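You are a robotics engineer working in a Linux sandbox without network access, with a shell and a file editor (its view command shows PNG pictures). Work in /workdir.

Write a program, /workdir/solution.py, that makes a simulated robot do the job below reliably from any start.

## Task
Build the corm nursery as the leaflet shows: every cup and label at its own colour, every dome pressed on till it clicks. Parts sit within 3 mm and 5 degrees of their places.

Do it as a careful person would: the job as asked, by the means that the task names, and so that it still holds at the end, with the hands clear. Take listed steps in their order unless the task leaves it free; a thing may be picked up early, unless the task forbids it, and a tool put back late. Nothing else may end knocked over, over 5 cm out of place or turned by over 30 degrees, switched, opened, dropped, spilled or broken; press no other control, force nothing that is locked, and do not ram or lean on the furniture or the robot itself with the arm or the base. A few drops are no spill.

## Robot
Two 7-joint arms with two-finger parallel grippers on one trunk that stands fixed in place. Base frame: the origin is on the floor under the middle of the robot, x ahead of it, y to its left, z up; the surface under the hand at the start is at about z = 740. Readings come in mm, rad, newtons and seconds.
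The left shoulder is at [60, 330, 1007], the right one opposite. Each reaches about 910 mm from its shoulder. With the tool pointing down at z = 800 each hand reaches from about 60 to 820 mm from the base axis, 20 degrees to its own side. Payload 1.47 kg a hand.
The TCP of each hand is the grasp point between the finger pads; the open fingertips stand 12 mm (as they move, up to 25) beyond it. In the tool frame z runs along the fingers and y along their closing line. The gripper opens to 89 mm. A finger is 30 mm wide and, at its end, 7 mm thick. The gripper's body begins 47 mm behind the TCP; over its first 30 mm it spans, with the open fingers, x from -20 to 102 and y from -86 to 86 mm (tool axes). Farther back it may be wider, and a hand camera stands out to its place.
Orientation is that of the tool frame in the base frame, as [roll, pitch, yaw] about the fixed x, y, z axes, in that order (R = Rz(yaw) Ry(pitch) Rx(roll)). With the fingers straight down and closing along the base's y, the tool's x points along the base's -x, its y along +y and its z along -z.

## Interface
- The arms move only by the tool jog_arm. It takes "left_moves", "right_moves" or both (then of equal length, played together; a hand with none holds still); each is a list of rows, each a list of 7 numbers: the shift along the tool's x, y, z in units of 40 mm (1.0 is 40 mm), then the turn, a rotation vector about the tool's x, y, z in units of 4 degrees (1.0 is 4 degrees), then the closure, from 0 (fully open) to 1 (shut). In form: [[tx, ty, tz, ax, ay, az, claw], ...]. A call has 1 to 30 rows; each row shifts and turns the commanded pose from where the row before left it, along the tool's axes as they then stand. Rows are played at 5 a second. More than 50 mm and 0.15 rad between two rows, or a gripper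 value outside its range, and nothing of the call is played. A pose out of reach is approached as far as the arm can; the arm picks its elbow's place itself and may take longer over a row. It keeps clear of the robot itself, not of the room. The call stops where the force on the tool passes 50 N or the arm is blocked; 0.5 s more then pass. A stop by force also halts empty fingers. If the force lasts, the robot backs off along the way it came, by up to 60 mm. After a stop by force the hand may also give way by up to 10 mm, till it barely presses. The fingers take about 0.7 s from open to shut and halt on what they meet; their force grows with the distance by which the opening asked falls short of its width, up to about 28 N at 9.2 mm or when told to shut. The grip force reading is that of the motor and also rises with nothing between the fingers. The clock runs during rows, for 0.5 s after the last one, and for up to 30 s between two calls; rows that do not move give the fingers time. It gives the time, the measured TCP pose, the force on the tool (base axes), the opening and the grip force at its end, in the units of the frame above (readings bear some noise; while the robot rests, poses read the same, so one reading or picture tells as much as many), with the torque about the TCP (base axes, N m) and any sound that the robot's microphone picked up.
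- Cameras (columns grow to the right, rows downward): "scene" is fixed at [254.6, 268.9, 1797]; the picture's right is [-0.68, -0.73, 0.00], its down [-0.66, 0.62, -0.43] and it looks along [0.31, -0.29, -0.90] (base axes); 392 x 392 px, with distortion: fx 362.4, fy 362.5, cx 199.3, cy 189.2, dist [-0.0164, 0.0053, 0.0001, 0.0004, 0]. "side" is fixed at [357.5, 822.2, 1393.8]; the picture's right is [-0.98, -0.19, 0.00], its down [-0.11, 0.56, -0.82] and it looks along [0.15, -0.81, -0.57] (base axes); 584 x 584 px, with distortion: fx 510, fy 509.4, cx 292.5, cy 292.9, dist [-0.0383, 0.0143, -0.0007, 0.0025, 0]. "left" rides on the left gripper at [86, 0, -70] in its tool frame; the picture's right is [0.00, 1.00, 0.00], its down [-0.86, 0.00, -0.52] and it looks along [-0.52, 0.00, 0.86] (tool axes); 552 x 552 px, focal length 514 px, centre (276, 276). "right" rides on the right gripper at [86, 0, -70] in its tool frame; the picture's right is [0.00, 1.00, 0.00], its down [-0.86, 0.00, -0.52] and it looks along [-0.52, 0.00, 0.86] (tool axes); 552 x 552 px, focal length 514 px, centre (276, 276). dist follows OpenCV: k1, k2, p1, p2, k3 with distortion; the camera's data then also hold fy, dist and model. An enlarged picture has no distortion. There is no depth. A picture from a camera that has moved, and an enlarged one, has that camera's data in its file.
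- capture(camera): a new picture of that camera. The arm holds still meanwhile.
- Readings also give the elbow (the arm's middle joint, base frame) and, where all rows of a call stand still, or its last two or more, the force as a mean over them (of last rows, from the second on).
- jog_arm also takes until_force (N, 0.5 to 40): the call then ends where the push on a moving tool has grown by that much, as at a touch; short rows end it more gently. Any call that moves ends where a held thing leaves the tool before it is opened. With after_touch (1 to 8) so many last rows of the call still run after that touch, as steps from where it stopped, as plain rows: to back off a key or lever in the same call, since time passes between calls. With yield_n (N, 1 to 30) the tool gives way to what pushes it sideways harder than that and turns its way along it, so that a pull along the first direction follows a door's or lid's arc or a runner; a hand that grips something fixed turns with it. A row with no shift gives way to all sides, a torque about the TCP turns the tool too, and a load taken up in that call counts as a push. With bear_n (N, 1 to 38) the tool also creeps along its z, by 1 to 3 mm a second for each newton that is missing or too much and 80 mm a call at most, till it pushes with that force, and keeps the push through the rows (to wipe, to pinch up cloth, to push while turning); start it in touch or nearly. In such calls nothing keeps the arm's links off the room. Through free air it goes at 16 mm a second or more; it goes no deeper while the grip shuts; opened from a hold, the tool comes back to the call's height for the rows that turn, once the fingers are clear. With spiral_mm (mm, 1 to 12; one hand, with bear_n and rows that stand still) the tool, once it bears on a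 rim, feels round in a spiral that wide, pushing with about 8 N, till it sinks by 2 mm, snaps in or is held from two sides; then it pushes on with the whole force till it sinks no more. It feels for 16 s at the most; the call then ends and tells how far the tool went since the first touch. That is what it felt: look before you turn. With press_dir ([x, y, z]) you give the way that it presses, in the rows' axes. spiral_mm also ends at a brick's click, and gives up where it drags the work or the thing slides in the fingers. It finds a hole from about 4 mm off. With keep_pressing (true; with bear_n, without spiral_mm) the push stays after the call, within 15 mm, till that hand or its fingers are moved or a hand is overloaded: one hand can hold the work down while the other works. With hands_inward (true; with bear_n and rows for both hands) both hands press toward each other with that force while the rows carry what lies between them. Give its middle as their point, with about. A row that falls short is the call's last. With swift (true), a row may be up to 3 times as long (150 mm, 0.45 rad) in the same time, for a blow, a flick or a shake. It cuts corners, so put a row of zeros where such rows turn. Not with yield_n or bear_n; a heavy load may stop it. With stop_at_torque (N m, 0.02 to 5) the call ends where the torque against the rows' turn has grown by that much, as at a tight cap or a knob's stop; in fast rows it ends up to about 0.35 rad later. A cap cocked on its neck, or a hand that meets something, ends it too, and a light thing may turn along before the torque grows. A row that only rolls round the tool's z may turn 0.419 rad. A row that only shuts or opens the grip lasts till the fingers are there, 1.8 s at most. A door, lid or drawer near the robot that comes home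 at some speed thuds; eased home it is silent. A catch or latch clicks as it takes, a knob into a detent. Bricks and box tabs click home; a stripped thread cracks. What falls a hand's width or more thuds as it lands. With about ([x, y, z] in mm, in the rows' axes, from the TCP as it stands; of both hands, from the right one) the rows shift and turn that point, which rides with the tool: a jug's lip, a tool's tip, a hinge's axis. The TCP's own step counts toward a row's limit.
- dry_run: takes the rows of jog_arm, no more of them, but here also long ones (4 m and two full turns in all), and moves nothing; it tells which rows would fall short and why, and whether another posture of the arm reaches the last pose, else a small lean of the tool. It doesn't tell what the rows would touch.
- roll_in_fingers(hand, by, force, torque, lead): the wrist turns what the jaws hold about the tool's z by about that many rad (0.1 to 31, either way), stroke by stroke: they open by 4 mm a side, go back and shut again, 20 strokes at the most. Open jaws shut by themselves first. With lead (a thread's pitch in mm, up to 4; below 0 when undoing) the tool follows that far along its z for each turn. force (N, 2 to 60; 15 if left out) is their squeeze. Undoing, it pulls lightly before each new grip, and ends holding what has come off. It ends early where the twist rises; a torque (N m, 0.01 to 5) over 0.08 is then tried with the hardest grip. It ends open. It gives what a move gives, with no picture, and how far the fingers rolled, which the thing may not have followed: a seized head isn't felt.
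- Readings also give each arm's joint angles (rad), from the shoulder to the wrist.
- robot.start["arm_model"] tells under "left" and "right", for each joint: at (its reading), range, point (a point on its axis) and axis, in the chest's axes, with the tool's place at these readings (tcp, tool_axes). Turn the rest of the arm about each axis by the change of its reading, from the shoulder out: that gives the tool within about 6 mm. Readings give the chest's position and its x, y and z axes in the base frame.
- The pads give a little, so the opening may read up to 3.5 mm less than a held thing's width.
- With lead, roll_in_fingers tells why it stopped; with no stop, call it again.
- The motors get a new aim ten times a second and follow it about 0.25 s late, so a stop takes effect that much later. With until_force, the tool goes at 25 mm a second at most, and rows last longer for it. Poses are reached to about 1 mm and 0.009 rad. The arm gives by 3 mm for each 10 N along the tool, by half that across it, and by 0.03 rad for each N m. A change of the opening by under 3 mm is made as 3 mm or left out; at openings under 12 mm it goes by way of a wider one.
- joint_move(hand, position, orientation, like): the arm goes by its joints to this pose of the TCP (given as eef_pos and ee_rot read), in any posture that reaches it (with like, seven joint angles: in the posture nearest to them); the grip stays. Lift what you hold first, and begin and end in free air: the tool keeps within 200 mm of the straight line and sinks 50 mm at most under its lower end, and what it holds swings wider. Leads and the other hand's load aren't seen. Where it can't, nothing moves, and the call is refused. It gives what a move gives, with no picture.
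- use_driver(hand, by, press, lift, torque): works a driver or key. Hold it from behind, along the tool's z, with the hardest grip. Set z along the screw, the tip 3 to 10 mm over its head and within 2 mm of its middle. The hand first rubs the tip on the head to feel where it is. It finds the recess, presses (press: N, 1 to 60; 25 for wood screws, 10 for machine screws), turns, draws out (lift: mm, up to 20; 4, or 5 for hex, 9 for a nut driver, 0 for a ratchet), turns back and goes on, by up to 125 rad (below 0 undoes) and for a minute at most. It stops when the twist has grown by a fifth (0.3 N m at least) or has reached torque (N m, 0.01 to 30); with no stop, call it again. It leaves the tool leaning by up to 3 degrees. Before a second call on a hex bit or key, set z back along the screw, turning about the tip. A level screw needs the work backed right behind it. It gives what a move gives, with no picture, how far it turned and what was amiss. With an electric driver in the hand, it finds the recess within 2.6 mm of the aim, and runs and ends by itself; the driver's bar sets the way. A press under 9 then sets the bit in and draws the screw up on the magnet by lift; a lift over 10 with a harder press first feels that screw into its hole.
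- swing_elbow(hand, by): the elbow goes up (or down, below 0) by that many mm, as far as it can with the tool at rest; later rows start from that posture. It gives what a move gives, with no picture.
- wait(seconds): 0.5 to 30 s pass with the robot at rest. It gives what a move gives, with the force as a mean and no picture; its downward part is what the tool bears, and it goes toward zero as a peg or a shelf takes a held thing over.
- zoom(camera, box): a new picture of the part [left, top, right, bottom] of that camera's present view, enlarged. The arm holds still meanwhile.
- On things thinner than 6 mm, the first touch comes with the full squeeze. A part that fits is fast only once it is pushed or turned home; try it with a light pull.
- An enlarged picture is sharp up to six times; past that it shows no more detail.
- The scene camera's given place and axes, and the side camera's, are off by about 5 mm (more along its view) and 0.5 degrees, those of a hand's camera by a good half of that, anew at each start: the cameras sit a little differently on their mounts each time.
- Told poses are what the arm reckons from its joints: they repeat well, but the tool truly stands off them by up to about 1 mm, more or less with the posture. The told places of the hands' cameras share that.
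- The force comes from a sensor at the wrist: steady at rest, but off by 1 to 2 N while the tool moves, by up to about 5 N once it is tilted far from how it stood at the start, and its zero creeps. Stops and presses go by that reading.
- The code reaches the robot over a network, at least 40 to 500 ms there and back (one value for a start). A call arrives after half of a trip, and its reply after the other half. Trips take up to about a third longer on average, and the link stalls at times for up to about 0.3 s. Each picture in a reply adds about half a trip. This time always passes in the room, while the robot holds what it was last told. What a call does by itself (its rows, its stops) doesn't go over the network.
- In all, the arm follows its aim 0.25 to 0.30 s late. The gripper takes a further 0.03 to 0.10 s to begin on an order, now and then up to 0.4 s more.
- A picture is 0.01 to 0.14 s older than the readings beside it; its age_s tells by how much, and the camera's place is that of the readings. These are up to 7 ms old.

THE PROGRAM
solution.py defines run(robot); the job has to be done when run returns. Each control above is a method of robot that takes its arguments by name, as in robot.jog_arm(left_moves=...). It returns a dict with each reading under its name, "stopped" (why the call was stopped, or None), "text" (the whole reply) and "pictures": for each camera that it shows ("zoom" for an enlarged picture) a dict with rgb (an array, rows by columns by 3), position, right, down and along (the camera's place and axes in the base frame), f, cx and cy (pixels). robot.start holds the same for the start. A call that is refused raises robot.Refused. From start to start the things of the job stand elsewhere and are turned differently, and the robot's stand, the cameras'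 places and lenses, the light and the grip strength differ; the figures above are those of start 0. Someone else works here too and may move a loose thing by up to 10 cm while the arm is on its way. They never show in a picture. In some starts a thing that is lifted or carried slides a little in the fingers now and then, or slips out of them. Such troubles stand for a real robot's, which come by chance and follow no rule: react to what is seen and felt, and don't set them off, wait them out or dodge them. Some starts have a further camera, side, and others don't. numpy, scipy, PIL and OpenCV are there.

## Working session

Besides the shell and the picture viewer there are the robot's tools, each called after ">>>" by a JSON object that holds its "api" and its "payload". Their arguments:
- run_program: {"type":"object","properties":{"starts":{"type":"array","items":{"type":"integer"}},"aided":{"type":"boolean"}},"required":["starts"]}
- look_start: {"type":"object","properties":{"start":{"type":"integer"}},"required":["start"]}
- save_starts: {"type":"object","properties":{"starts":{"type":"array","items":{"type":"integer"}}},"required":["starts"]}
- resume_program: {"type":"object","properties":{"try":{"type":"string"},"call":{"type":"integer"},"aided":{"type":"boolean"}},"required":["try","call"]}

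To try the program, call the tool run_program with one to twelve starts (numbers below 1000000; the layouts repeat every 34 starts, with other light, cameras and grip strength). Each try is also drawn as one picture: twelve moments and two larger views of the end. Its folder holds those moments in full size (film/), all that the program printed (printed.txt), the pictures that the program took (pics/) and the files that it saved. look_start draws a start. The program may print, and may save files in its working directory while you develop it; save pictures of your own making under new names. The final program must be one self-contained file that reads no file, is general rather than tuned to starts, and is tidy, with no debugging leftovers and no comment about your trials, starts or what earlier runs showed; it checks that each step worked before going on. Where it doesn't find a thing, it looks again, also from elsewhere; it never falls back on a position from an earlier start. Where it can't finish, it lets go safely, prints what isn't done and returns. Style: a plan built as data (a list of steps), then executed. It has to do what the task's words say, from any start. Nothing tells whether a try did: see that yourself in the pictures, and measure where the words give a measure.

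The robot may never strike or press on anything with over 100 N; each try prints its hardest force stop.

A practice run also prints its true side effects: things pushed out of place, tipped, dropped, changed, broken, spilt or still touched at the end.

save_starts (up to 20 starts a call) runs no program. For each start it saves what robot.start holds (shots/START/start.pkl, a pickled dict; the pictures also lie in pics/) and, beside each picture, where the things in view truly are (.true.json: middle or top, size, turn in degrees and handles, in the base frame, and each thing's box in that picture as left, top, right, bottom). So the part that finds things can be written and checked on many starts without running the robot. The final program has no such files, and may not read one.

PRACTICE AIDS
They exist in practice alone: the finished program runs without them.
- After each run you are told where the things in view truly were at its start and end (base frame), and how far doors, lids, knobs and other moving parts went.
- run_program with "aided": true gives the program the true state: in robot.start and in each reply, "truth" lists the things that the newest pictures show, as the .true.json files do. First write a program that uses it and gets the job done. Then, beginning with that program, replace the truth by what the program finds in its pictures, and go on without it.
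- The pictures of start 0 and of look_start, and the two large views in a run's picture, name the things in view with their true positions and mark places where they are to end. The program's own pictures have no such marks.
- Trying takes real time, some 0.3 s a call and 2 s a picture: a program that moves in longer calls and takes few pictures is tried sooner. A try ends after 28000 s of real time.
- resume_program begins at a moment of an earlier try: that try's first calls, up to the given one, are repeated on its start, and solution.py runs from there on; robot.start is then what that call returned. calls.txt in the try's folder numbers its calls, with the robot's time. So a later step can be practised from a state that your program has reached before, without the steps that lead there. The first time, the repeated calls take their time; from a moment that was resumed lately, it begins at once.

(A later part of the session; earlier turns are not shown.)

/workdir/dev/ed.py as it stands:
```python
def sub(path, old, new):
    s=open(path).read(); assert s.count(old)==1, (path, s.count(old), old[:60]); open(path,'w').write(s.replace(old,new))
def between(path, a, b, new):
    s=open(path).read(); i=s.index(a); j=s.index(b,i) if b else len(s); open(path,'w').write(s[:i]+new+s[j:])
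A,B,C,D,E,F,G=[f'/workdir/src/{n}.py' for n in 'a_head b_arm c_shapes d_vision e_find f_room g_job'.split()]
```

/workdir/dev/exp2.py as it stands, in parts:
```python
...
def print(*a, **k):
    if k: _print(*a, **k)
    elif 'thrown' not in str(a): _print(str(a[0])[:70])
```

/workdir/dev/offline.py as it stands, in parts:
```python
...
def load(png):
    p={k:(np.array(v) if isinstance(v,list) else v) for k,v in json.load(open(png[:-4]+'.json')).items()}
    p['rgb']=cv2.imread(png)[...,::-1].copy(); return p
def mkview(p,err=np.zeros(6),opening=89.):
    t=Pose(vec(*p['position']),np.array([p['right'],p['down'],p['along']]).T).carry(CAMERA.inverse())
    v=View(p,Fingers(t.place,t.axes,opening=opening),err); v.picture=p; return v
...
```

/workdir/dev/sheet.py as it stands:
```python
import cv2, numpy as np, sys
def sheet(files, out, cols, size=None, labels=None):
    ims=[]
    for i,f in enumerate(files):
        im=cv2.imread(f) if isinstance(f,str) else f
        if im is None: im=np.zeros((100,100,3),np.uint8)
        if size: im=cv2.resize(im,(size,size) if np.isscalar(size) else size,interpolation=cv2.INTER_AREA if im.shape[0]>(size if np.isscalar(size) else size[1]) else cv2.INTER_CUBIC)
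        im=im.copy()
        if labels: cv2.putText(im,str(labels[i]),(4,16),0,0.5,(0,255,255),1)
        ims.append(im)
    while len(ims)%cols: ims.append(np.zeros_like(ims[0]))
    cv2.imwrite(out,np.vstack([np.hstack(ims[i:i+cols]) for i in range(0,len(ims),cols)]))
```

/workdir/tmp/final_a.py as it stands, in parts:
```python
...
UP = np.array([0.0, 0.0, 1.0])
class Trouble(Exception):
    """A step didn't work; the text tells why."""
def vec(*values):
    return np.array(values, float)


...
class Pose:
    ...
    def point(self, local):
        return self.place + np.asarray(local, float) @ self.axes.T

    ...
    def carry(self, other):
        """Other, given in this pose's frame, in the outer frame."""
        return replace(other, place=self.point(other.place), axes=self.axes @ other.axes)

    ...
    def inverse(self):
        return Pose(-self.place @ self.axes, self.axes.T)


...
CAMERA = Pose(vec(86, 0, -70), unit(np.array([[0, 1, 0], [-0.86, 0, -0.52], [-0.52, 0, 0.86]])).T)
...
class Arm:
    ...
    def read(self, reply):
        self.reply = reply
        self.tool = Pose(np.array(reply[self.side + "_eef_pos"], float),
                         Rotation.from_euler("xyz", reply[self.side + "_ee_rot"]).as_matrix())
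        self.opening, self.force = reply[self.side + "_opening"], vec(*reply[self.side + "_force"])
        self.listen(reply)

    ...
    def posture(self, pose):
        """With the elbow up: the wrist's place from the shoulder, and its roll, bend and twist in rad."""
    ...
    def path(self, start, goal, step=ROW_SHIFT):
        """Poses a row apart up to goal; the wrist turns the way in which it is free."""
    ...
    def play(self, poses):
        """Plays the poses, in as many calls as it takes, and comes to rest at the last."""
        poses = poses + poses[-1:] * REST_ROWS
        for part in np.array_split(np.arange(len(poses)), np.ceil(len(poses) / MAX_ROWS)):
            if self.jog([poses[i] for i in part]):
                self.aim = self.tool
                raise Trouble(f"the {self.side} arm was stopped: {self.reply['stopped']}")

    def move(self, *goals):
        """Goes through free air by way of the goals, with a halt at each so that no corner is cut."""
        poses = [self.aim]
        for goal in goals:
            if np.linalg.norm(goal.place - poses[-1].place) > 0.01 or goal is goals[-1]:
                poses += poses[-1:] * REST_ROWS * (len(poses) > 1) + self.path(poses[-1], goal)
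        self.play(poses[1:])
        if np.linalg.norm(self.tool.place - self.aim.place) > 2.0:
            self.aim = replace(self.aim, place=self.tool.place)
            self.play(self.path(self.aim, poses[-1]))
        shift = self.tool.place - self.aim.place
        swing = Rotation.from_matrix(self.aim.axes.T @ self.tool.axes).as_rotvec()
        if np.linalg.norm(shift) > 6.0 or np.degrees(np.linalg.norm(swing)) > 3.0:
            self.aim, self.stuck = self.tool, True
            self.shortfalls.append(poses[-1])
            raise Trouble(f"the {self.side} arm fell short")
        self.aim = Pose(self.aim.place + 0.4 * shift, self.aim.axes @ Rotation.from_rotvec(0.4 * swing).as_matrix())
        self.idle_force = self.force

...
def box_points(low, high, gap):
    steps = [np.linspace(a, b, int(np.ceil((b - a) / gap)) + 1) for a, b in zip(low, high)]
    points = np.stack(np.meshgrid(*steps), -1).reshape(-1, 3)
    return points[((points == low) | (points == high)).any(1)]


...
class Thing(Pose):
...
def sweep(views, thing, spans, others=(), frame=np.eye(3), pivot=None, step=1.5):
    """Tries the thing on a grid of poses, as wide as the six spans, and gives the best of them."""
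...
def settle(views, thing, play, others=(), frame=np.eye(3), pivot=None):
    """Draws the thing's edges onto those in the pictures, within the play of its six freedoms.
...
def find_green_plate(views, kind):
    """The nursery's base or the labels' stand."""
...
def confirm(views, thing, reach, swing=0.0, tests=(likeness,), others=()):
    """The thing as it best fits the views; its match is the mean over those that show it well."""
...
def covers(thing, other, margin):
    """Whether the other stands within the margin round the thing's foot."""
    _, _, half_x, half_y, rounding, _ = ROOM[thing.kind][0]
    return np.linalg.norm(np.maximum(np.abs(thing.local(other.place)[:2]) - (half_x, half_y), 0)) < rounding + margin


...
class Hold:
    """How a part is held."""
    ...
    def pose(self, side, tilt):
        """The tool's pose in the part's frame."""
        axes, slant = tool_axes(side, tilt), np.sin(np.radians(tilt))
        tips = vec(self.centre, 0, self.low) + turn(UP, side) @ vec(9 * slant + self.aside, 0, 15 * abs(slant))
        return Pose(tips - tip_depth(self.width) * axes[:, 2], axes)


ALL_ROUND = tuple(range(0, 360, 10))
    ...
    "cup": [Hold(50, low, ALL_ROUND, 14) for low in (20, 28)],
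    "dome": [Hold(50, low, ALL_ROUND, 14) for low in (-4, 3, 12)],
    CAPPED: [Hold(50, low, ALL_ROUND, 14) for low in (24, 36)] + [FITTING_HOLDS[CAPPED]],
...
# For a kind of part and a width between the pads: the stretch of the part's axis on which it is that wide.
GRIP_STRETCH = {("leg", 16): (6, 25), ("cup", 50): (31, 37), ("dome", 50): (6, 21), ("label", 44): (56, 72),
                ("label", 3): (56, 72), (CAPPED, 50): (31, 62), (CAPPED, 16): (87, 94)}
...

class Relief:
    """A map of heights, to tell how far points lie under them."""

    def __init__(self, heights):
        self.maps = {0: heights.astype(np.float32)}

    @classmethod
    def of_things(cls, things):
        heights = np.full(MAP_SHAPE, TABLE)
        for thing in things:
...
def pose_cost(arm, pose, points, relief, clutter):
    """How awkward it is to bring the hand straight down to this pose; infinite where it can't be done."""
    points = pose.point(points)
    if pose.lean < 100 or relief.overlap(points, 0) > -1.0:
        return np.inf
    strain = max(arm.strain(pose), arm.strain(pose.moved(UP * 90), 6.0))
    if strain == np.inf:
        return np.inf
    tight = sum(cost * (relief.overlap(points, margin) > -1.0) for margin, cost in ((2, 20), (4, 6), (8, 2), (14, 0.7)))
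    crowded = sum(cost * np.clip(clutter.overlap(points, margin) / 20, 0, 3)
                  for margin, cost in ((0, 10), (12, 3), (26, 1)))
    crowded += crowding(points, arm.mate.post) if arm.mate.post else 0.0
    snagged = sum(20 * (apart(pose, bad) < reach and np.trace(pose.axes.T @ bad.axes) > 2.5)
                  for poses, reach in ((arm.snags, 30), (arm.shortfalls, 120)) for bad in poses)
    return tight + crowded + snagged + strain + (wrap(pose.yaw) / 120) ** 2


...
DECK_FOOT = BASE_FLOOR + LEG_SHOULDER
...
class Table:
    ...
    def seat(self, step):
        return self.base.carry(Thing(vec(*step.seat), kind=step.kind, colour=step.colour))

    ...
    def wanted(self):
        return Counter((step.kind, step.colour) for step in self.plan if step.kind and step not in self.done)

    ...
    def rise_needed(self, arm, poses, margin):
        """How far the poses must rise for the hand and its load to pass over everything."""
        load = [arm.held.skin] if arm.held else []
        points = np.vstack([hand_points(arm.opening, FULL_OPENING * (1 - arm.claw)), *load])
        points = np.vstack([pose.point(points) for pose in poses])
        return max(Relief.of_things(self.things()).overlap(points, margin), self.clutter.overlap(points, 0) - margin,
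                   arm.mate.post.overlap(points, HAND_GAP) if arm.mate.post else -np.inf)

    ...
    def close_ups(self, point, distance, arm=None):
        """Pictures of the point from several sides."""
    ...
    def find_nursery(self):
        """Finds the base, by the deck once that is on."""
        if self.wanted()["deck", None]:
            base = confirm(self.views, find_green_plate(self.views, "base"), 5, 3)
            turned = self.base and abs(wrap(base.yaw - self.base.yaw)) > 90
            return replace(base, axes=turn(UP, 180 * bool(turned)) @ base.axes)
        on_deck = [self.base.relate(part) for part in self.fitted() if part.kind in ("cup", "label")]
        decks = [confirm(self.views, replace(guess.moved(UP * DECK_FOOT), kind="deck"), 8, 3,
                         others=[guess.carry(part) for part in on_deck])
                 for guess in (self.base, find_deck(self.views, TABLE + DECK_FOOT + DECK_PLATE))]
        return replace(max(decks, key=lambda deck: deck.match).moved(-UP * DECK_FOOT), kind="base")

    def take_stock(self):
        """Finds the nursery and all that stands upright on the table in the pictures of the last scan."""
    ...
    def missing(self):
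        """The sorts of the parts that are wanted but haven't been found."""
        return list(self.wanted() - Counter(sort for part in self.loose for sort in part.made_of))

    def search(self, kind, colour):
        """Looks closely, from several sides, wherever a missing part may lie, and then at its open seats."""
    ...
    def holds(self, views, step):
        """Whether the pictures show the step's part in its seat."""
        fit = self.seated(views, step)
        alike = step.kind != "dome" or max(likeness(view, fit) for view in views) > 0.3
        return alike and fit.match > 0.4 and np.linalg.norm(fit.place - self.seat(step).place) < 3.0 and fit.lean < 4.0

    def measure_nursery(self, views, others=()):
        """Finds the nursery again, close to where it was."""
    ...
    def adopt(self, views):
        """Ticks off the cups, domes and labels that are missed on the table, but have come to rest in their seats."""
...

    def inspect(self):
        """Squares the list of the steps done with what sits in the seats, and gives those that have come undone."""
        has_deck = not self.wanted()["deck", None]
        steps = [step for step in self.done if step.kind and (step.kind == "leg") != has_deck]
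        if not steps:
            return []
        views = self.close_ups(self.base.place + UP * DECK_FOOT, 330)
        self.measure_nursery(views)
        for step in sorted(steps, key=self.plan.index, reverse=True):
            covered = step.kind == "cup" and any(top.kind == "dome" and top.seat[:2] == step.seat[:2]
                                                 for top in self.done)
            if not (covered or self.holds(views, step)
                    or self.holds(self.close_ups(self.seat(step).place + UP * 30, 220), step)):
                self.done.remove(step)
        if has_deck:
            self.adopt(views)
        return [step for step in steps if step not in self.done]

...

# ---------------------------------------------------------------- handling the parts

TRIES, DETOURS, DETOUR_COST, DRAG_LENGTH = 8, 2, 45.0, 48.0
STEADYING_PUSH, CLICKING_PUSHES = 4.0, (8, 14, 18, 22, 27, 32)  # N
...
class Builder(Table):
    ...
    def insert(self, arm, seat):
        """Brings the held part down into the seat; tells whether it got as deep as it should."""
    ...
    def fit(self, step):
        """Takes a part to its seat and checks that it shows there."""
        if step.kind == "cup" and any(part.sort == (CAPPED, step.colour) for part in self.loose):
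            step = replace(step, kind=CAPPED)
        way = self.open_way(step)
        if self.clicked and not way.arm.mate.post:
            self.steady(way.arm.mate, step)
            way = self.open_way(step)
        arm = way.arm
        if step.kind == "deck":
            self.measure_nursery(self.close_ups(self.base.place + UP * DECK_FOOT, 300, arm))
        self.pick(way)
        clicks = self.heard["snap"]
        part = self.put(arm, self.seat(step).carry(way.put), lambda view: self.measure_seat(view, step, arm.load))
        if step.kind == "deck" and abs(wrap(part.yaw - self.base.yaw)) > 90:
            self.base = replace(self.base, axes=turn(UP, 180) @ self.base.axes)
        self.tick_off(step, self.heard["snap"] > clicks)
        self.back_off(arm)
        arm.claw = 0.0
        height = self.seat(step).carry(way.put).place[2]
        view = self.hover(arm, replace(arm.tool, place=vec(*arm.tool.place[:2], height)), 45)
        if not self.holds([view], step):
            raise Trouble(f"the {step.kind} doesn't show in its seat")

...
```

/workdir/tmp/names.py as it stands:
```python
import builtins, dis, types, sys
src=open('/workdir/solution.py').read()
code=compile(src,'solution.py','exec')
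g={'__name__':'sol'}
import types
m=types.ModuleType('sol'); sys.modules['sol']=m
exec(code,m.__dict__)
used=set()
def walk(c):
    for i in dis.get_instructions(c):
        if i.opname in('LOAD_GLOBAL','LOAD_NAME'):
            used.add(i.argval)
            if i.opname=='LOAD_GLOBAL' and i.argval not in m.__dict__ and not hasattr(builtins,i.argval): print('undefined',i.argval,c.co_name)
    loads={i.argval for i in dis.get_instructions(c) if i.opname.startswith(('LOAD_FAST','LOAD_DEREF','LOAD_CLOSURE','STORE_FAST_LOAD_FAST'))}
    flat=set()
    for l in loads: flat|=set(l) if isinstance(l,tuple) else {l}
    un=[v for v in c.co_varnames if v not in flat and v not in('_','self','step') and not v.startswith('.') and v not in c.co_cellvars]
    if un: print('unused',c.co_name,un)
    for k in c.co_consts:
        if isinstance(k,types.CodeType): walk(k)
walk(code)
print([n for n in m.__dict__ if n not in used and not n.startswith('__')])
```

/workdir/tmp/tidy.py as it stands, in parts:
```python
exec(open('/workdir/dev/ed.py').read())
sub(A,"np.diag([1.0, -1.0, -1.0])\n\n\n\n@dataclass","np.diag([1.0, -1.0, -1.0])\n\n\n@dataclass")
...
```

```bash
cd /workdir; python3 - <<'EOF'
import cv2,sys
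sys.path.insert(0,'dev')
from sheet import sheet
ims=[]
for n in ('1065_right','1067_right','1069_right','1073_right','1145_right','1295_left','1366_right','1443_right','1449_right','1466_right'):
    im=cv2.imread(f'runs/049_start110/pics/{n}.png')
    im=cv2.resize(im,(380,380),interpolation=cv2.INTER_AREA); cv2.putText(im,n,(3,14),0,0.5,(0,255,255),1); ims.append(im)
sheet(ims,'tmp/a.png',4)
EOF
```

```text
(no output)
```

View /workdir/tmp/a.png

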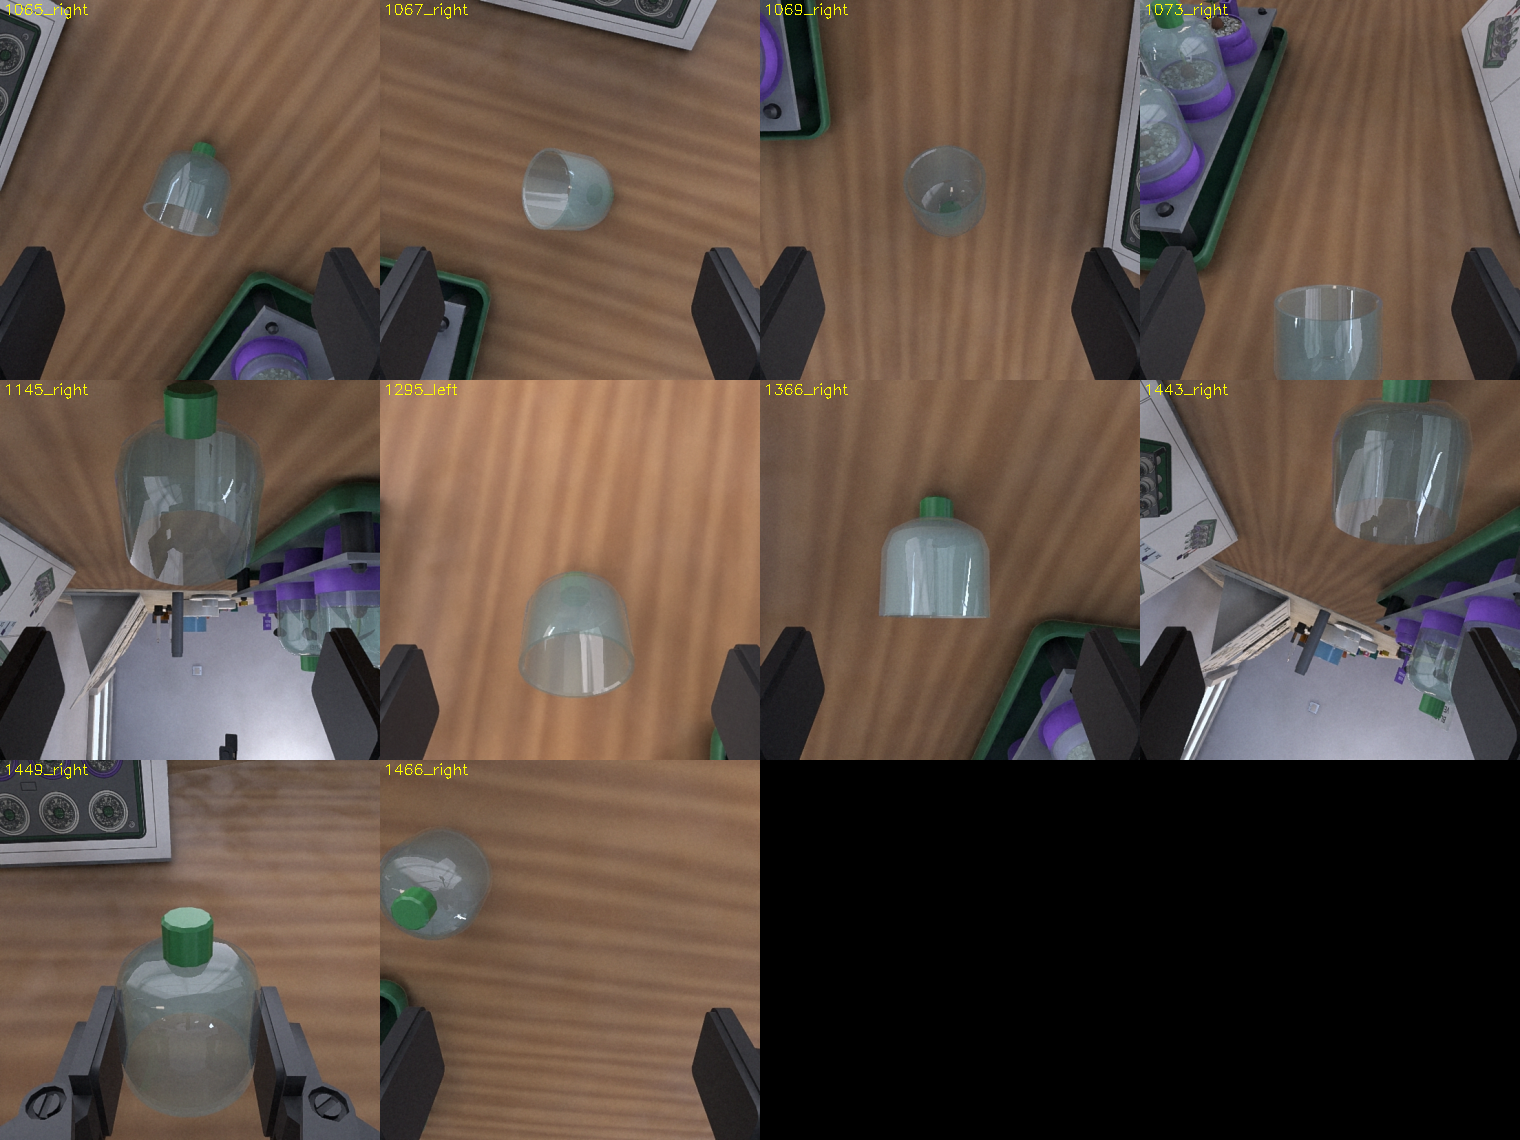

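```bash
cd /workdir; for r in runs/04[2-8]_* runs/050_*; do [ -f $r/dbg.txt ] || continue; awk -v r=$r '/DETOUR/{d=$0; sub(/.*cost/,"",d); f=1; next} f&&/fit v/&&k==""{k=$3} f&&/(set_down|!! pick)/{print r, k, substr(d,1,150), "OP", op, $1; f=0; k=""} f&&/ op /{n=split($0,a," op "); op=a[2]}' $r/dbg.txt | grep -v "label" | cut -c1-200 | sed 's/pick (.*DETOUR//' | head -5; done; sed -n 1002,1016p runs/049_start110/calls.txt; sed -n 1449,1470p runs/049_start110/calls.txt | tr '\n' ' '
```

```text
runs/042_start82 cup  46.1 (579.9 306.1 755.6 yaw 85.8 lean 72.9)  rel 50 low 20 gap 18 aside 0.0 OP 49.3  set_down
runs/043_start88 cup  81.0 (711.4 286.3 740.0 yaw -67.5 lean 0.0)  rel 40 low 29.5 gap 8 aside -9 OP 50.0  set_down
runs/044_start93 capped  125.2 (732.3 -33.4 765.3 yaw -146.9 lean 90.5)  rel 100 low 85.0 gap 18 aside 0.0 OP 33.5 ['touch'] !!
runs/044_start93 capped  145.3 (732.3 -35.3 765.4 yaw -145.8 lean 90.4)  rel 100 low 85.0 gap 18 aside 0.0 OP 34.6 ['touch'] !!
runs/045_start93 capped  78.2 (732.3 -33.3 765.3 yaw -146.9 lean 90.6)  rel 110 low 24 gap 18 aside 0.0 OP 49.0  set_down
runs/045_start93 capped  46.3 (680.0 -39.8 765.1 yaw 113.0 lean 90.3)  rel 50 low 24 gap 18 aside 0.0 OP 49.3  set_down
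runs/046_start35 capped  47.4 (535.4 -15.9 798.7 yaw 72.6 lean 120.6)  rel 70 low 24 gap 18 aside 0.0 OP 49.2  set_down
runs/046_start40 capped  60.0 (612.5 129.9 826.6 yaw 121.1 lean 114.1)  rel 80 low 36 gap 18 aside 0.0 OP 68.0 ['touch'] !!
runs/046_start40 capped  82.4 (609.6 126.5 828.8 yaw 126.0 lean 115.5)  rel 110 low 36 gap 8 aside 0.0 OP 50.0  set_down
runs/046_start40 capped  46.8 (545.7 289.0 764.8 yaw 6.9 lean 89.6)  rel 80 low 85.0 gap 18 aside 0.0 OP 15.6  set_down
runs/046_start40 capped  77.4 (593.7 56.5 805.5 yaw 39.1 lean 89.8)  rel 80 low 36 gap 18 aside 0.0 OP 50.0 ['heard: pop'][0.1 0.9 0.4 1.1 -0.2 1.4 1.2
runs/046_start40 capped  90.8 (815.9 159.4 765.3 yaw 113.1 lean 90.0)  rel 90 low 24 gap 18 aside 0.0 OP 49.6  set_down
runs/046_start51 capped  51.5 (183.3 10.3 765.8 yaw 118.0 lean 90.2)  rel 80 low 85.0 gap 18 aside 0.0 OP 16.0  set_down
runs/046_start54 capped  47.0 (469.0 -217.4 765.6 yaw 83.4 lean 90.7)  rel 50 low 36 gap 18 aside 0.0 OP 49.3  set_down
runs/046_start54   77.4 (453.7 375.8 773.3 yaw -80.1 lean 113.7)  rel 60 low 42 gap 18 aside 0.0 OP 88.9 ['right hand out of reach, approached as far a
runs/046_start54   83.4 (453.5 375.7 773.9 yaw -80.2 lean 114.0)  rel 60 low 42 gap 18 aside 0.0 OP 88.9 ['right hand out of reach, approached as far 
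runs/046_start54   89.4 (453.5 375.7 773.4 yaw -80.2 lean 113.8)  rel 60 low 42 gap 18 aside 0.0 OP 88.9 ['right hand out of reach, approached as far 
runs/046_start54   95.4 (453.7 375.8 773.5 yaw -80.2 lean 113.8)  rel 60 low 42 gap 18 aside 0.0 OP 88.9 ['right hand out of reach, approached as far a
runs/047_start95 cup  46.5 (524.6 59.9 756.0 yaw -22.7 lean 72.8)  rel 70 low 20 gap 18 aside 0.0 OP 49.2  set_down
runs/047_start97 dome  77.6 (801.3 -57.9 780.7 yaw -121.3 lean 131.0)  rel 170 low 12 gap 18 aside 0.0 OP 47.6  set_down
runs/047_start97 dome  47.8 (704.1 -140.0 780.4 yaw 93.6 lean 130.3)  rel 80 low -4 gap 18 aside 0.0 OP 46.9  set_down
runs/047_start97 capped  51.5 (859.5 314.4 766.6 yaw -70.7 lean 91.3)  rel 50 low 36 gap 18 aside 0.0 OP 49.7  set_down
runs/047_start98 capped  48.7 (640.5 14.4 764.9 yaw 152.6 lean 90.5)  rel 80 low 36 gap 18 aside 0.0 OP 50.0  set_down
runs/047_start98 capped  96.2 (942.0 -379.8 765.7 yaw 54.6 lean 90.2)  rel 80 low 85.0 gap 18 aside 0.0 OP 33.2 ['touch'] !!
runs/047_start98 capped  98.2 (941.8 -379.5 766.2 yaw 54.6 lean 90.5)  rel 60 low 85.0 gap 18 aside 0.0 OP 34.4 ['touch'] !!
runs/047_start98 capped  45.4 (500.8 -327.4 763.9 yaw 174.2 lean 90.2)  rel 50 low 36 gap 18 aside 0.0 OP 49.6  set_down
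runs/047_start98 capped  116.2 (941.7 -379.7 765.8 yaw 54.9 lean 91.1)  rel 80 low 85.0 gap 18 aside 0.0 OP 33.6 ['touch'] !!
runs/048_start101 dome  61.5 (806.0 -138.9 767.3 yaw -41.5 lean 93.7)  rel 60 low 12 gap 18 aside 0.0 OP 46.7  set_down
runs/048_start102 dome  51.7 (627.3 -338.0 780.6 yaw 58.8 lean 130.5)  rel 90 low 3 gap 18 aside 0.0 OP 46.8  set_down
runs/048_start106 cup  45.9 (508.2 253.8 755.9 yaw 85.7 lean 73.1)  rel 30 low 20 gap 18 aside 0.0 OP 49.6  set_down
runs/050_start105 capped  46.2 (397.8 38.1 773.7 yaw 144.3 lean 35.5)  rel 20 low 85.0 gap 18 aside 0 OP 16.1  set_down
runs/050_start105 capped  45.0 (400.1 180.6 740.0 yaw 164.1 lean 0.0)  rel 10 low 85.0 gap 18 aside 0 OP 16.1  set_down
runs/050_start105 capped  45.0 (400.2 179.8 740.0 yaw 164.2 lean 0.0)  rel 10 low 85.0 gap 18 aside 0 OP 16.1  set_down
runs/050_start76 capped  47.0 (329.9 -41.8 763.9 yaw -30.3 lean 89.6)  rel 80 low 24 gap 18 aside 0.0 OP 49.2  set_down
runs/050_start99 capped  46.4 (790.7 419.8 765.8 yaw -26.7 lean 90.4)  rel 60 low 24 gap 18 aside 0.0 OP 49.6  set_down
1002 2091.9 s capture
1003 2119.5 s jog_arm
1004 2119.6 s capture
1005 2121.1 s jog_arm
1006 2124.1 s jog_arm
1007 2125.5 s jog_arm
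1008 2126.9 s jog_arm
1009 2129.5 s jog_arm
1010 2132.7 s joint_move
1011 2134.0 s jog_arm
1012 2136.0 s joint_move
1013 2137.8 s jog_arm
1014 2137.8 s capture
1015 2139.1 s jog_arm
1016 2141.6 s joint_move
```

```bash
cd /workdir; awk '$1>=1443 && $1<=1468' runs/049_start110/calls.txt | tr '\n' ';'; cat > tmp/l110b.py <<'EOF'
exec(open('/workdir/dev/offline.py').read())
d='/workdir/runs/049_start110/pics/'
v=mkview(load(d+'1466_right.png'))
for u,w,z in ((48,215,795),):
    ray=v.axes@np.array([(u-276)/514,(w-276)/514,1]); print(v.eye+ray*(z-v.eye[2])/ray[2])
v=mkview(load(d+'1449_right.png'),opening=47)
t=Pose(vec(*v.picture['position']),np.array([v.picture['right'],v.picture['down'],v.picture['along']]).T).carry(CAMERA.inverse())
print(t.place,t.axes)
g=Thing(t.point((0,0,12))-UP*12,kind='dome')
f=settle([v],sweep([v],g,(14,0,14,0,25,0),frame=t.axes,pivot=t.point((0,0,12))),(2,.5,2,1,2,0),frame=t.axes,pivot=t.point((0,0,12)))
print(f.place,f.lean,f.axes[:,2],f.match,f.lowest)
EOF
python3 tmp/l110b.py; ls runs/049_start110/film
```

```text
[ 701.08 -176.3   795.  ]
[ 669.46 -239.95  792.82] [[ 0.42 -0.05  0.9 ]
 [-0.02 -1.   -0.05]
 [ 0.91 -0.   -0.42]]
[ 682.39 -240.35  771.98] 26.145072991355 [ 0.44 -0.02  0.9 ] 0.398576512455516 760.985997275359
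00_0s.png
01_80s.png
02_143s.png
03_281s.png
04_547s.png
05_758s.png
06_1037s.png
07_1277s.png
08_1747s.png
09_2391s.png
10_2655s.png
11_2979s.png
```

```bash
cd /workdir; cat > tmp/e1.py <<'EOF'
exec(open('/workdir/dev/ed.py').read())
sub(F,'"dome": [Hold(50, low, ALL_ROUND, 14) for low in (-4, 3, 12)],','"dome": [Hold(48, low, ALL_ROUND, 16) for low in (-4, 3, 12)],')
sub(F,'("dome", 50): (6, 21)','("dome", 48): (6, 21)')
sub(F,'''class Relief:
''','''def wrist_points(arm, pose):
    """Points under the wrist's knuckle, where the hand lies so flat that it hangs low."""
    if pose.lean > 135:
        return np.zeros((0, 3))
    return arm.shoulder + arm.posture(pose)[0] + box_points((-60, -60, -60), (60, 60, -60), 20)


class Relief:
''')
sub(F,'''    points = pose.point(points)
    if pose.lean < 100''','''    points = np.vstack([pose.point(points), wrist_points(arm, pose)])
    if pose.lean < 100''')
sub(G,'''        points = np.vstack([pose.point(points) for pose in poses])
''','''        points = np.vstack([cloud for pose in poses for cloud in (pose.point(points), wrist_points(arm, pose))])
''')
sub(B,'''                self.aim = self.tool
                raise Trouble(f"the {self.side} arm was stopped: {self.reply['stopped']}")

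    def move''','''                self.aim, self.stuck = self.tool, True
                raise Trouble(f"the {self.side} arm was stopped: {self.reply['stopped']}")

    def move''')
sub(G,'''            base = confirm(self.views, find_green_plate(self.views, "base"), 5, 3)
''','''            base = max((confirm(self.views, guess, 5, 3) for guess in (find_green_plate(self.views, "base"), self.base)
                        if guess), key=lambda base: base.match)
''')
between(G,'    def inspect(self):','\n\n# ---------------------------------------------------------------- handling','''    def loose_deck(self):
        return [part for part in self.loose if part.kind == "deck"]

    def covered(self, step):
        """Whether the step's part is a leg under the loose deck or a cup under its dome."""
        if step.kind == "leg":
            return any(covers(deck, self.seat(step), 25) for deck in self.loose_deck())
        return step.kind == "cup" and any(top.kind == "dome" and top.seat[:2] == step.seat[:2] for top in self.done)

    def inspect(self):
        """Squares the list of the steps done with what sits in the seats, and gives those that have come undone."""
        has_deck = not self.wanted()["deck", None]
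        steps = [step for step in self.done if step.kind and (step.kind == "leg") != has_deck]
        if not steps:
            return []
        views = self.close_ups(self.base.place + UP * DECK_FOOT, 330)
        self.measure_nursery(views, self.loose_deck())
        for step in sorted(steps, key=self.plan.index, reverse=True):
            if not (self.covered(step) or self.holds(views, step)
                    or self.holds(self.close_ups(self.seat(step).place + UP * 30, 220), step)):
                self.done.remove(step)
        if has_deck:
            self.adopt(views)
        return [step for step in steps if step not in self.done]

    def find_all(self):
        """Accounts for every part, in the pictures of the last scan or in closer ones."""
        self.take_stock()
        if ("deck", None) in self.missing():
            self.search("deck", None)
        self.inspect()
        while self.missing():
            self.search(*self.missing()[0])
''')
sub(G,'''            self.measure_nursery(self.close_ups(self.base.place + UP * DECK_FOOT, 300, arm))''','''            self.measure_nursery(self.close_ups(self.base.place + UP * DECK_FOOT, 300, arm), self.loose_deck())''')
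EOF
python3 tmp/e1.py; cat src/d_vision.py | sed -n 1,183p; cat runs/049_start111/printed.txt | head -4; ls runs/049_start111/pics/*.png | awk -F/ '{print $4}' | sort -n | head -62 | tr '\n' ' '
```

```text
# ---------------------------------------------------------------- pictures and model fitting

FEWEST_POINTS = 14


def sample(image, pixels, border=cv2.BORDER_REPLICATE):
    """Reads an image at a table of (column, row) places."""
    grid = (pixels - 0.5).astype(np.float32)
    return cv2.remap(image, grid[..., 0], grid[..., 1], cv2.INTER_LINEAR, borderMode=border)


def mount_pose(error):
    """The camera in the tool's frame, given its mount's three shifts and three turns."""
    return CAMERA.carry(Pose(error[:3], Rotation.from_rotvec(np.radians(error[3:])).as_matrix()))


class View:
    """A hand camera's picture, with the pose that the hand had."""

    def __init__(self, picture, hand, mount_error):
        self.hand, self.f, self.centre = hand, picture["f"], vec(picture["cx"], picture["cy"])
        self.size = vec(*picture["rgb"].shape[1::-1])
        self.light = np.log(picture["rgb"].astype(np.float32) + 16.0)
        self.grey = self.light.mean(2)
        self.slopes, self.shades, self.greenness, self.bright = {}, None, None, None
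        self.set_mount(mount_error)
        self.free = 1 - self.cover(hand.point(finger.skin()) for finger in hand.shape)

    def set_mount(self, error):
        camera = self.hand.carry(mount_pose(error))
        self.eye, self.axes = camera.place, camera.axes

    def project(self, points):
        seen = (points - self.eye) @ self.axes
        return self.centre + self.f * seen[..., :2] / np.maximum(seen[..., 2:], 1.0)

    def cover(self, clouds):
        """A mask of the pixels within the hull of any of the clouds of points."""
        mask = np.zeros(self.grey.shape, np.float32)
        for points in clouds:
            pixels = np.clip(self.project(points), -3000, 3000).astype(np.int32)
            cv2.fillConvexPoly(mask, cv2.convexHull(pixels), 1.0)
        return mask

    def pixels_per_mm(self, point):
        return self.f / max((point - self.eye) @ self.axes[:, 2], 30.0)

    def shows(self, points, others=(), border=3.0):
        """Which of the points are in the picture and hidden by neither the fingers nor the others."""
        pixels = self.project(points)
        seen = ((pixels > border) & (pixels < self.size - border)).all(1)
        for thing in (self.hand, *others):
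            local, eye = thing.local(points), thing.local(self.eye)
            for solid in thing.shape:
                seen[seen] = ~solid.hides(local[seen], eye)
        return seen

    def mean_at(self, image, points, others=()):
        """The image's mean over those of the points that are in view."""
        seen = self.shows(points, others)
        return sample(image, self.project(points[seen])[None])[0].mean(0) if seen.any() else 0 * image[0, 0]

    def edge_strength(self, pixels, normals, blur):
        """How strong an edge runs across the normals, in units of the picture's usual slope."""
        if blur not in self.slopes:
            soft = cv2.GaussianBlur(self.light, (0, 0), blur)
            du, dv = cv2.Scharr(soft, cv2.CV_32F, 1, 0) / 32, cv2.Scharr(soft, cv2.CV_32F, 0, 1) / 32
            tensor = np.dstack([(du * du).sum(2), (du * dv).sum(2), (dv * dv).sum(2)])
            self.slopes[blur] = tensor / max(np.median(tensor[..., 0] + tensor[..., 2]), 2e-5 / blur ** 2)
        uu, uv, vv = np.moveaxis(sample(self.slopes[blur], pixels, cv2.BORDER_CONSTANT), -1, 0)
        u, v = normals[..., 0], normals[..., 1]
        across = u * u * uu + 2 * u * v * uv + v * v * vv
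        return np.sqrt(np.maximum(across - 3 * (uu + vv - across), 0))

    def nearest_edges(self, points, normals, reach):
        """For each point, the place and the strength of the best edge within reach along its normal."""
        offsets = np.arange(-reach - 0.25, reach + 0.3, 0.25)
        pixels = self.project(points)
        strength = self.edge_strength(pixels[:, None] + offsets[:, None] * normals[:, None], normals[:, None], 1.2)
        peaks = strength[:, 1:-1] * (strength[:, 1:-1] >= strength[:, :-2]) * (strength[:, 1:-1] > strength[:, 2:])
        best = np.argmax(peaks / (peaks + 4.0) * np.exp(-(offsets[1:-1] / reach) ** 2), 1)
        return pixels + offsets[1 + best, None] * normals, peaks[np.arange(len(best)), best]

    def outline(self, thing, others=(), gap=4.0, most=2000):
        """Points on the thing's visible edges, in its own frame, and the edges' normals in the picture."""
        eye = thing.local(self.eye)
        edges = [e for solid in thing.shape for e in solid.edges(eye, gap / self.pixels_per_mm(thing.place))]
        local, tangents = (np.vstack(part) for part in zip(*edges))
        seen = np.flatnonzero(self.shows(thing.point(local), (thing, *others)))
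        seen = seen[np.linspace(0, len(seen) - 1, min(len(seen), most)).astype(int)]
        local, tangents = local[seen], tangents[seen]
        along = self.project(thing.point(local + 0.1 * tangents)) - self.project(thing.point(local))
        return local, unit(along + 1e-9)[:, ::-1] * (1, -1)


def shifted(thing, change, frame, pivot):
    """The thing moved by three shifts and three turns (about pivot), given in frame."""
    swing = Rotation.from_rotvec(frame @ np.radians(change[3:])).as_matrix()
    return replace(thing, place=pivot + swing @ (thing.place - pivot) + frame @ change[:3], axes=swing @ thing.axes)


def sweep(views, thing, spans, others=(), frame=np.eye(3), pivot=None, step=1.5):
    """Tries the thing on a grid of poses, as wide as the six spans, and gives the best of them."""
    pivot = thing.place if pivot is None else pivot
    gap, most = max(6.0, 1.5 * step), 260 // len(views)
    outlines = [(view, *view.outline(thing, others, gap, most)) for view in views]
    count = sum(len(local) for _, local, _ in outlines)
    if count < FEWEST_POINTS:
        return replace(thing, match=0.0)
    lever = np.mean(np.linalg.norm(thing.point(np.vstack([local for _, local, _ in outlines])) - pivot, axis=1))
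    travel = np.array(spans, float) * views[0].pixels_per_mm(pivot) * np.repeat([1.0, np.radians(lever)], 3)
    while np.prod(2 * np.ceil(travel / step) + 1) > 9000:
        step *= 1.15
    axes = [np.linspace(-span, span, int(2 * np.ceil(t / step) + 1)) for span, t in zip(spans, travel)]
    changes = np.stack(np.meshgrid(*axes, indexing="ij"), -1).reshape(-1, 6)
    swings = Rotation.from_rotvec(np.radians(changes[:, 3:]) @ frame.T).as_matrix().transpose(0, 2, 1)
    score = np.zeros(len(changes))
    for view, local, normals in (outline for outline in outlines if len(outline[1])):
        points = pivot + (thing.point(local) - pivot) @ swings + (changes[:, :3] @ frame.T)[:, None]
        strength = view.edge_strength(view.project(points), normals, max(1.0, round(step * 1.2) / 2))
        score += (strength / (strength + 4.0)).sum(1) / count
    return replace(shifted(thing, changes[np.argmax(score)], frame, pivot), match=float(score.max()))


def settle(views, thing, play, others=(), frame=np.eye(3), pivot=None):
    """Draws the thing's edges onto those in the pictures, within the play of its six freedoms.

    The result's match is the share of its visible edges that the pictures bear out.
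    """
    pivot = thing.place if pivot is None else pivot
    stiffness = 4.0 / np.maximum(np.array(play, float), 1e-4) ** 2
    change, now = np.zeros(6), thing
    for reach in (6.0, 4.0, 3.0, 2.0, 2.0):
        outlines = [(view, *view.outline(now, others)) for view in views]
        if sum(len(local) for _, local, _ in outlines) < FEWEST_POINTS:
            return replace(thing, match=0.0)
        edges = [(view, local, normals, *view.nearest_edges(now.point(local), normals, reach))
                 for view, local, normals in outlines if len(local)]
        for _ in range(4):
            normal, pull, borne = np.diag(stiffness), -stiffness * change, []
            for view, local, normals, aims, found in edges:
                points = now.point(local)
                pixels = view.project(points)
                miss = ((aims - pixels) * normals).sum(1)
                slope = np.stack([((view.project(points + 0.01 * axis) - pixels) * normals).sum(1) / 0.01
                                  for axis in frame.T], 1)
                jacobian = np.c_[slope, np.radians(np.cross((points - pivot) @ frame - change[:3], slope))]
                weight = found ** 2 / (found ** 2 + 9.0) / (1 + (3 * miss / reach) ** 2) ** 2
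                normal, pull = normal + jacobian.T @ (jacobian * weight[:, None]), pull + jacobian.T @ (weight * miss)
                borne.extend((found > 2.0) & (np.abs(miss) < 1.5))
            change = change + np.linalg.solve(normal, pull)
            now = shifted(thing, change, frame, pivot)
    return replace(now, match=float(np.mean(borne)))


def locate(views, thing, reach, swing=0.0, others=()):
    """Finds a thing that has at most been pushed by reach and turned by swing from where it is thought to be."""
    rough = sweep(views, thing, (reach, reach, 0, 0, 0, swing), others)
    return settle(views, rough, (3, 3, 0, 0, 0, min(swing, 3)), others)


def measure_mount(views, deck):
    """The error of a camera's mount, from the deck as it shows in pictures from several sides."""
    seen = []
    for view in views:
        fit = sweep([view], deck, (9, 9, 0, 0, 0, 3))
        for _ in range(2):
            fit = settle([view], fit, (8, 8, 8, 1.5, 1.5, 2))
        if fit.match > 0.5:
            seen.append((view.hand, Pose(view.eye, view.axes).relate(fit)))
    if len(seen) < 3:
        raise Trouble("the deck doesn't show well enough to measure the camera's mount")

    def misses(values):
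        truly = Pose(vec(*values[6:8], deck.place[2]), turn(UP, values[8]))
        terms = [values[:3] / (2, 2, 4), values[3:6] / 0.4]
        for hand, fit in seen:
            miss = truly.relate(hand.carry(mount_pose(values[:6])).carry(fit))
            terms += [miss.place / 0.5, np.degrees(Rotation.from_matrix(miss.axes).as_rotvec()) / (0.15, 0.1, 0.08)]
        return np.concatenate(terms)

    return least_squares(misses, np.r_[np.zeros(6), deck.place[:2], deck.yaw], loss="soft_l1", f_scale=2.0).x[:6]
leg 2 on its peg: the left arm was stopped: stopped in row 3 (left hand): the held thing left the tool; the commanded pose is now the measured one
deck on the legs: the left arm was stopped: stopped in row 11 (left hand): the held thing left the tool; the commanded pose is now the measured one
deck on the legs: a leg wasn't found
leg 2 on its peg: a leg wasn't found
000_left.png 000_right.png 000_scene.png 000_side.png 010_left.png 016_left.png 021_left.png 026_left.png 035_right.png 040_right.png 045_right.png 050_right.png 055_right.png 058_right.png 060_right.png 063_right.png 072_left.png 075_left.png 077_left.png 080_left.png 089_right.png 095_right.png 106_right.png 115_left.png 121_left.png 130_left.png 134_left.png 139_left.png 143_left.png 151_right.png 156_right.png 160_right.png 164_right.png 169_right.png 171_right.png 173_right.png 176_right.png 178_right.png 180_right.png 183_right.png 185_right.png 187_right.png 193_right.png 203_right.png 205_right.png 211_right.png 223_right.png 225_right.png 230_right.png 241_right.png 249_left.png 251_left.png 253_left.png 256_left.png 258_left.png 271_left.png 275_left.png 279_left.png 283_left.png 291_right.png 295_right.png 299_right.png 
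```

```bash
cd /workdir && cat dev/build.sh && dev/build.sh && python3 tmp/names.py; awk 'length>120' solution.py; wc -l solution.py; diff tmp/final_a.py solution.py
```

```text
#!/bin/sh
cd /workdir; cat src/[a-z]_*.py "$@" > solution.py; python3 -c "import ast;ast.parse(open('solution.py').read())"
unused edges ['eye']
unused edges ['eye']
unused hides ['eye']
['run']
2060 solution.py
259c259
<                 self.aim = self.tool
---
>                 self.aim, self.stuck = self.tool, True
1110c1110
<     "dome": [Hold(50, low, ALL_ROUND, 14) for low in (-4, 3, 12)],
---
>     "dome": [Hold(48, low, ALL_ROUND, 16) for low in (-4, 3, 12)],
1118c1118
< GRIP_STRETCH = {("leg", 16): (6, 25), ("cup", 50): (31, 37), ("dome", 50): (6, 21), ("label", 44): (56, 72),
---
> GRIP_STRETCH = {("leg", 16): (6, 25), ("cup", 50): (31, 37), ("dome", 48): (6, 21), ("label", 44): (56, 72),
1150a1151,1157
> def wrist_points(arm, pose):
>     """Points under the wrist's knuckle, where the hand lies so flat that it hangs low."""
>     if pose.lean > 135:
>         return np.zeros((0, 3))
>     return arm.shoulder + arm.posture(pose)[0] + box_points((-60, -60, -60), (60, 60, -60), 20)
> 
> 
1198c1205
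<     points = pose.point(points)
---
>     points = np.vstack([pose.point(points), wrist_points(arm, pose)])
1358c1365
<         points = np.vstack([pose.point(points) for pose in poses])
---
>         points = np.vstack([cloud for pose in poses for cloud in (pose.point(points), wrist_points(arm, pose))])
1423c1430,1431
<             base = confirm(self.views, find_green_plate(self.views, "base"), 5, 3)
---
>             base = max((confirm(self.views, guess, 5, 3) for guess in (find_green_plate(self.views, "base"), self.base)
>                         if guess), key=lambda base: base.match)
1520a1529,1537
>     def loose_deck(self):
>         return [part for part in self.loose if part.kind == "deck"]
> 
>     def covered(self, step):
>         """Whether the step's part is a leg under the loose deck or a cup under its dome."""
>         if step.kind == "leg":
>             return any(covers(deck, self.seat(step), 25) for deck in self.loose_deck())
>         return step.kind == "cup" and any(top.kind == "dome" and top.seat[:2] == step.seat[:2] for top in self.done)
> 
1528c1545
<         self.measure_nursery(views)
---
>         self.measure_nursery(views, self.loose_deck())
1530,1532c1547
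<             covered = step.kind == "cup" and any(top.kind == "dome" and top.seat[:2] == step.seat[:2]
<                                                  for top in self.done)
<             if not (covered or self.holds(views, step)
---
>             if not (self.covered(step) or self.holds(views, step)
1541a1557,1558
>         if ("deck", None) in self.missing():
>             self.search("deck", None)
1936c1953
<             self.measure_nursery(self.close_ups(self.base.place + UP * DECK_FOOT, 300, arm))
---
>             self.measure_nursery(self.close_ups(self.base.place + UP * DECK_FOOT, 300, arm), self.loose_deck())
```

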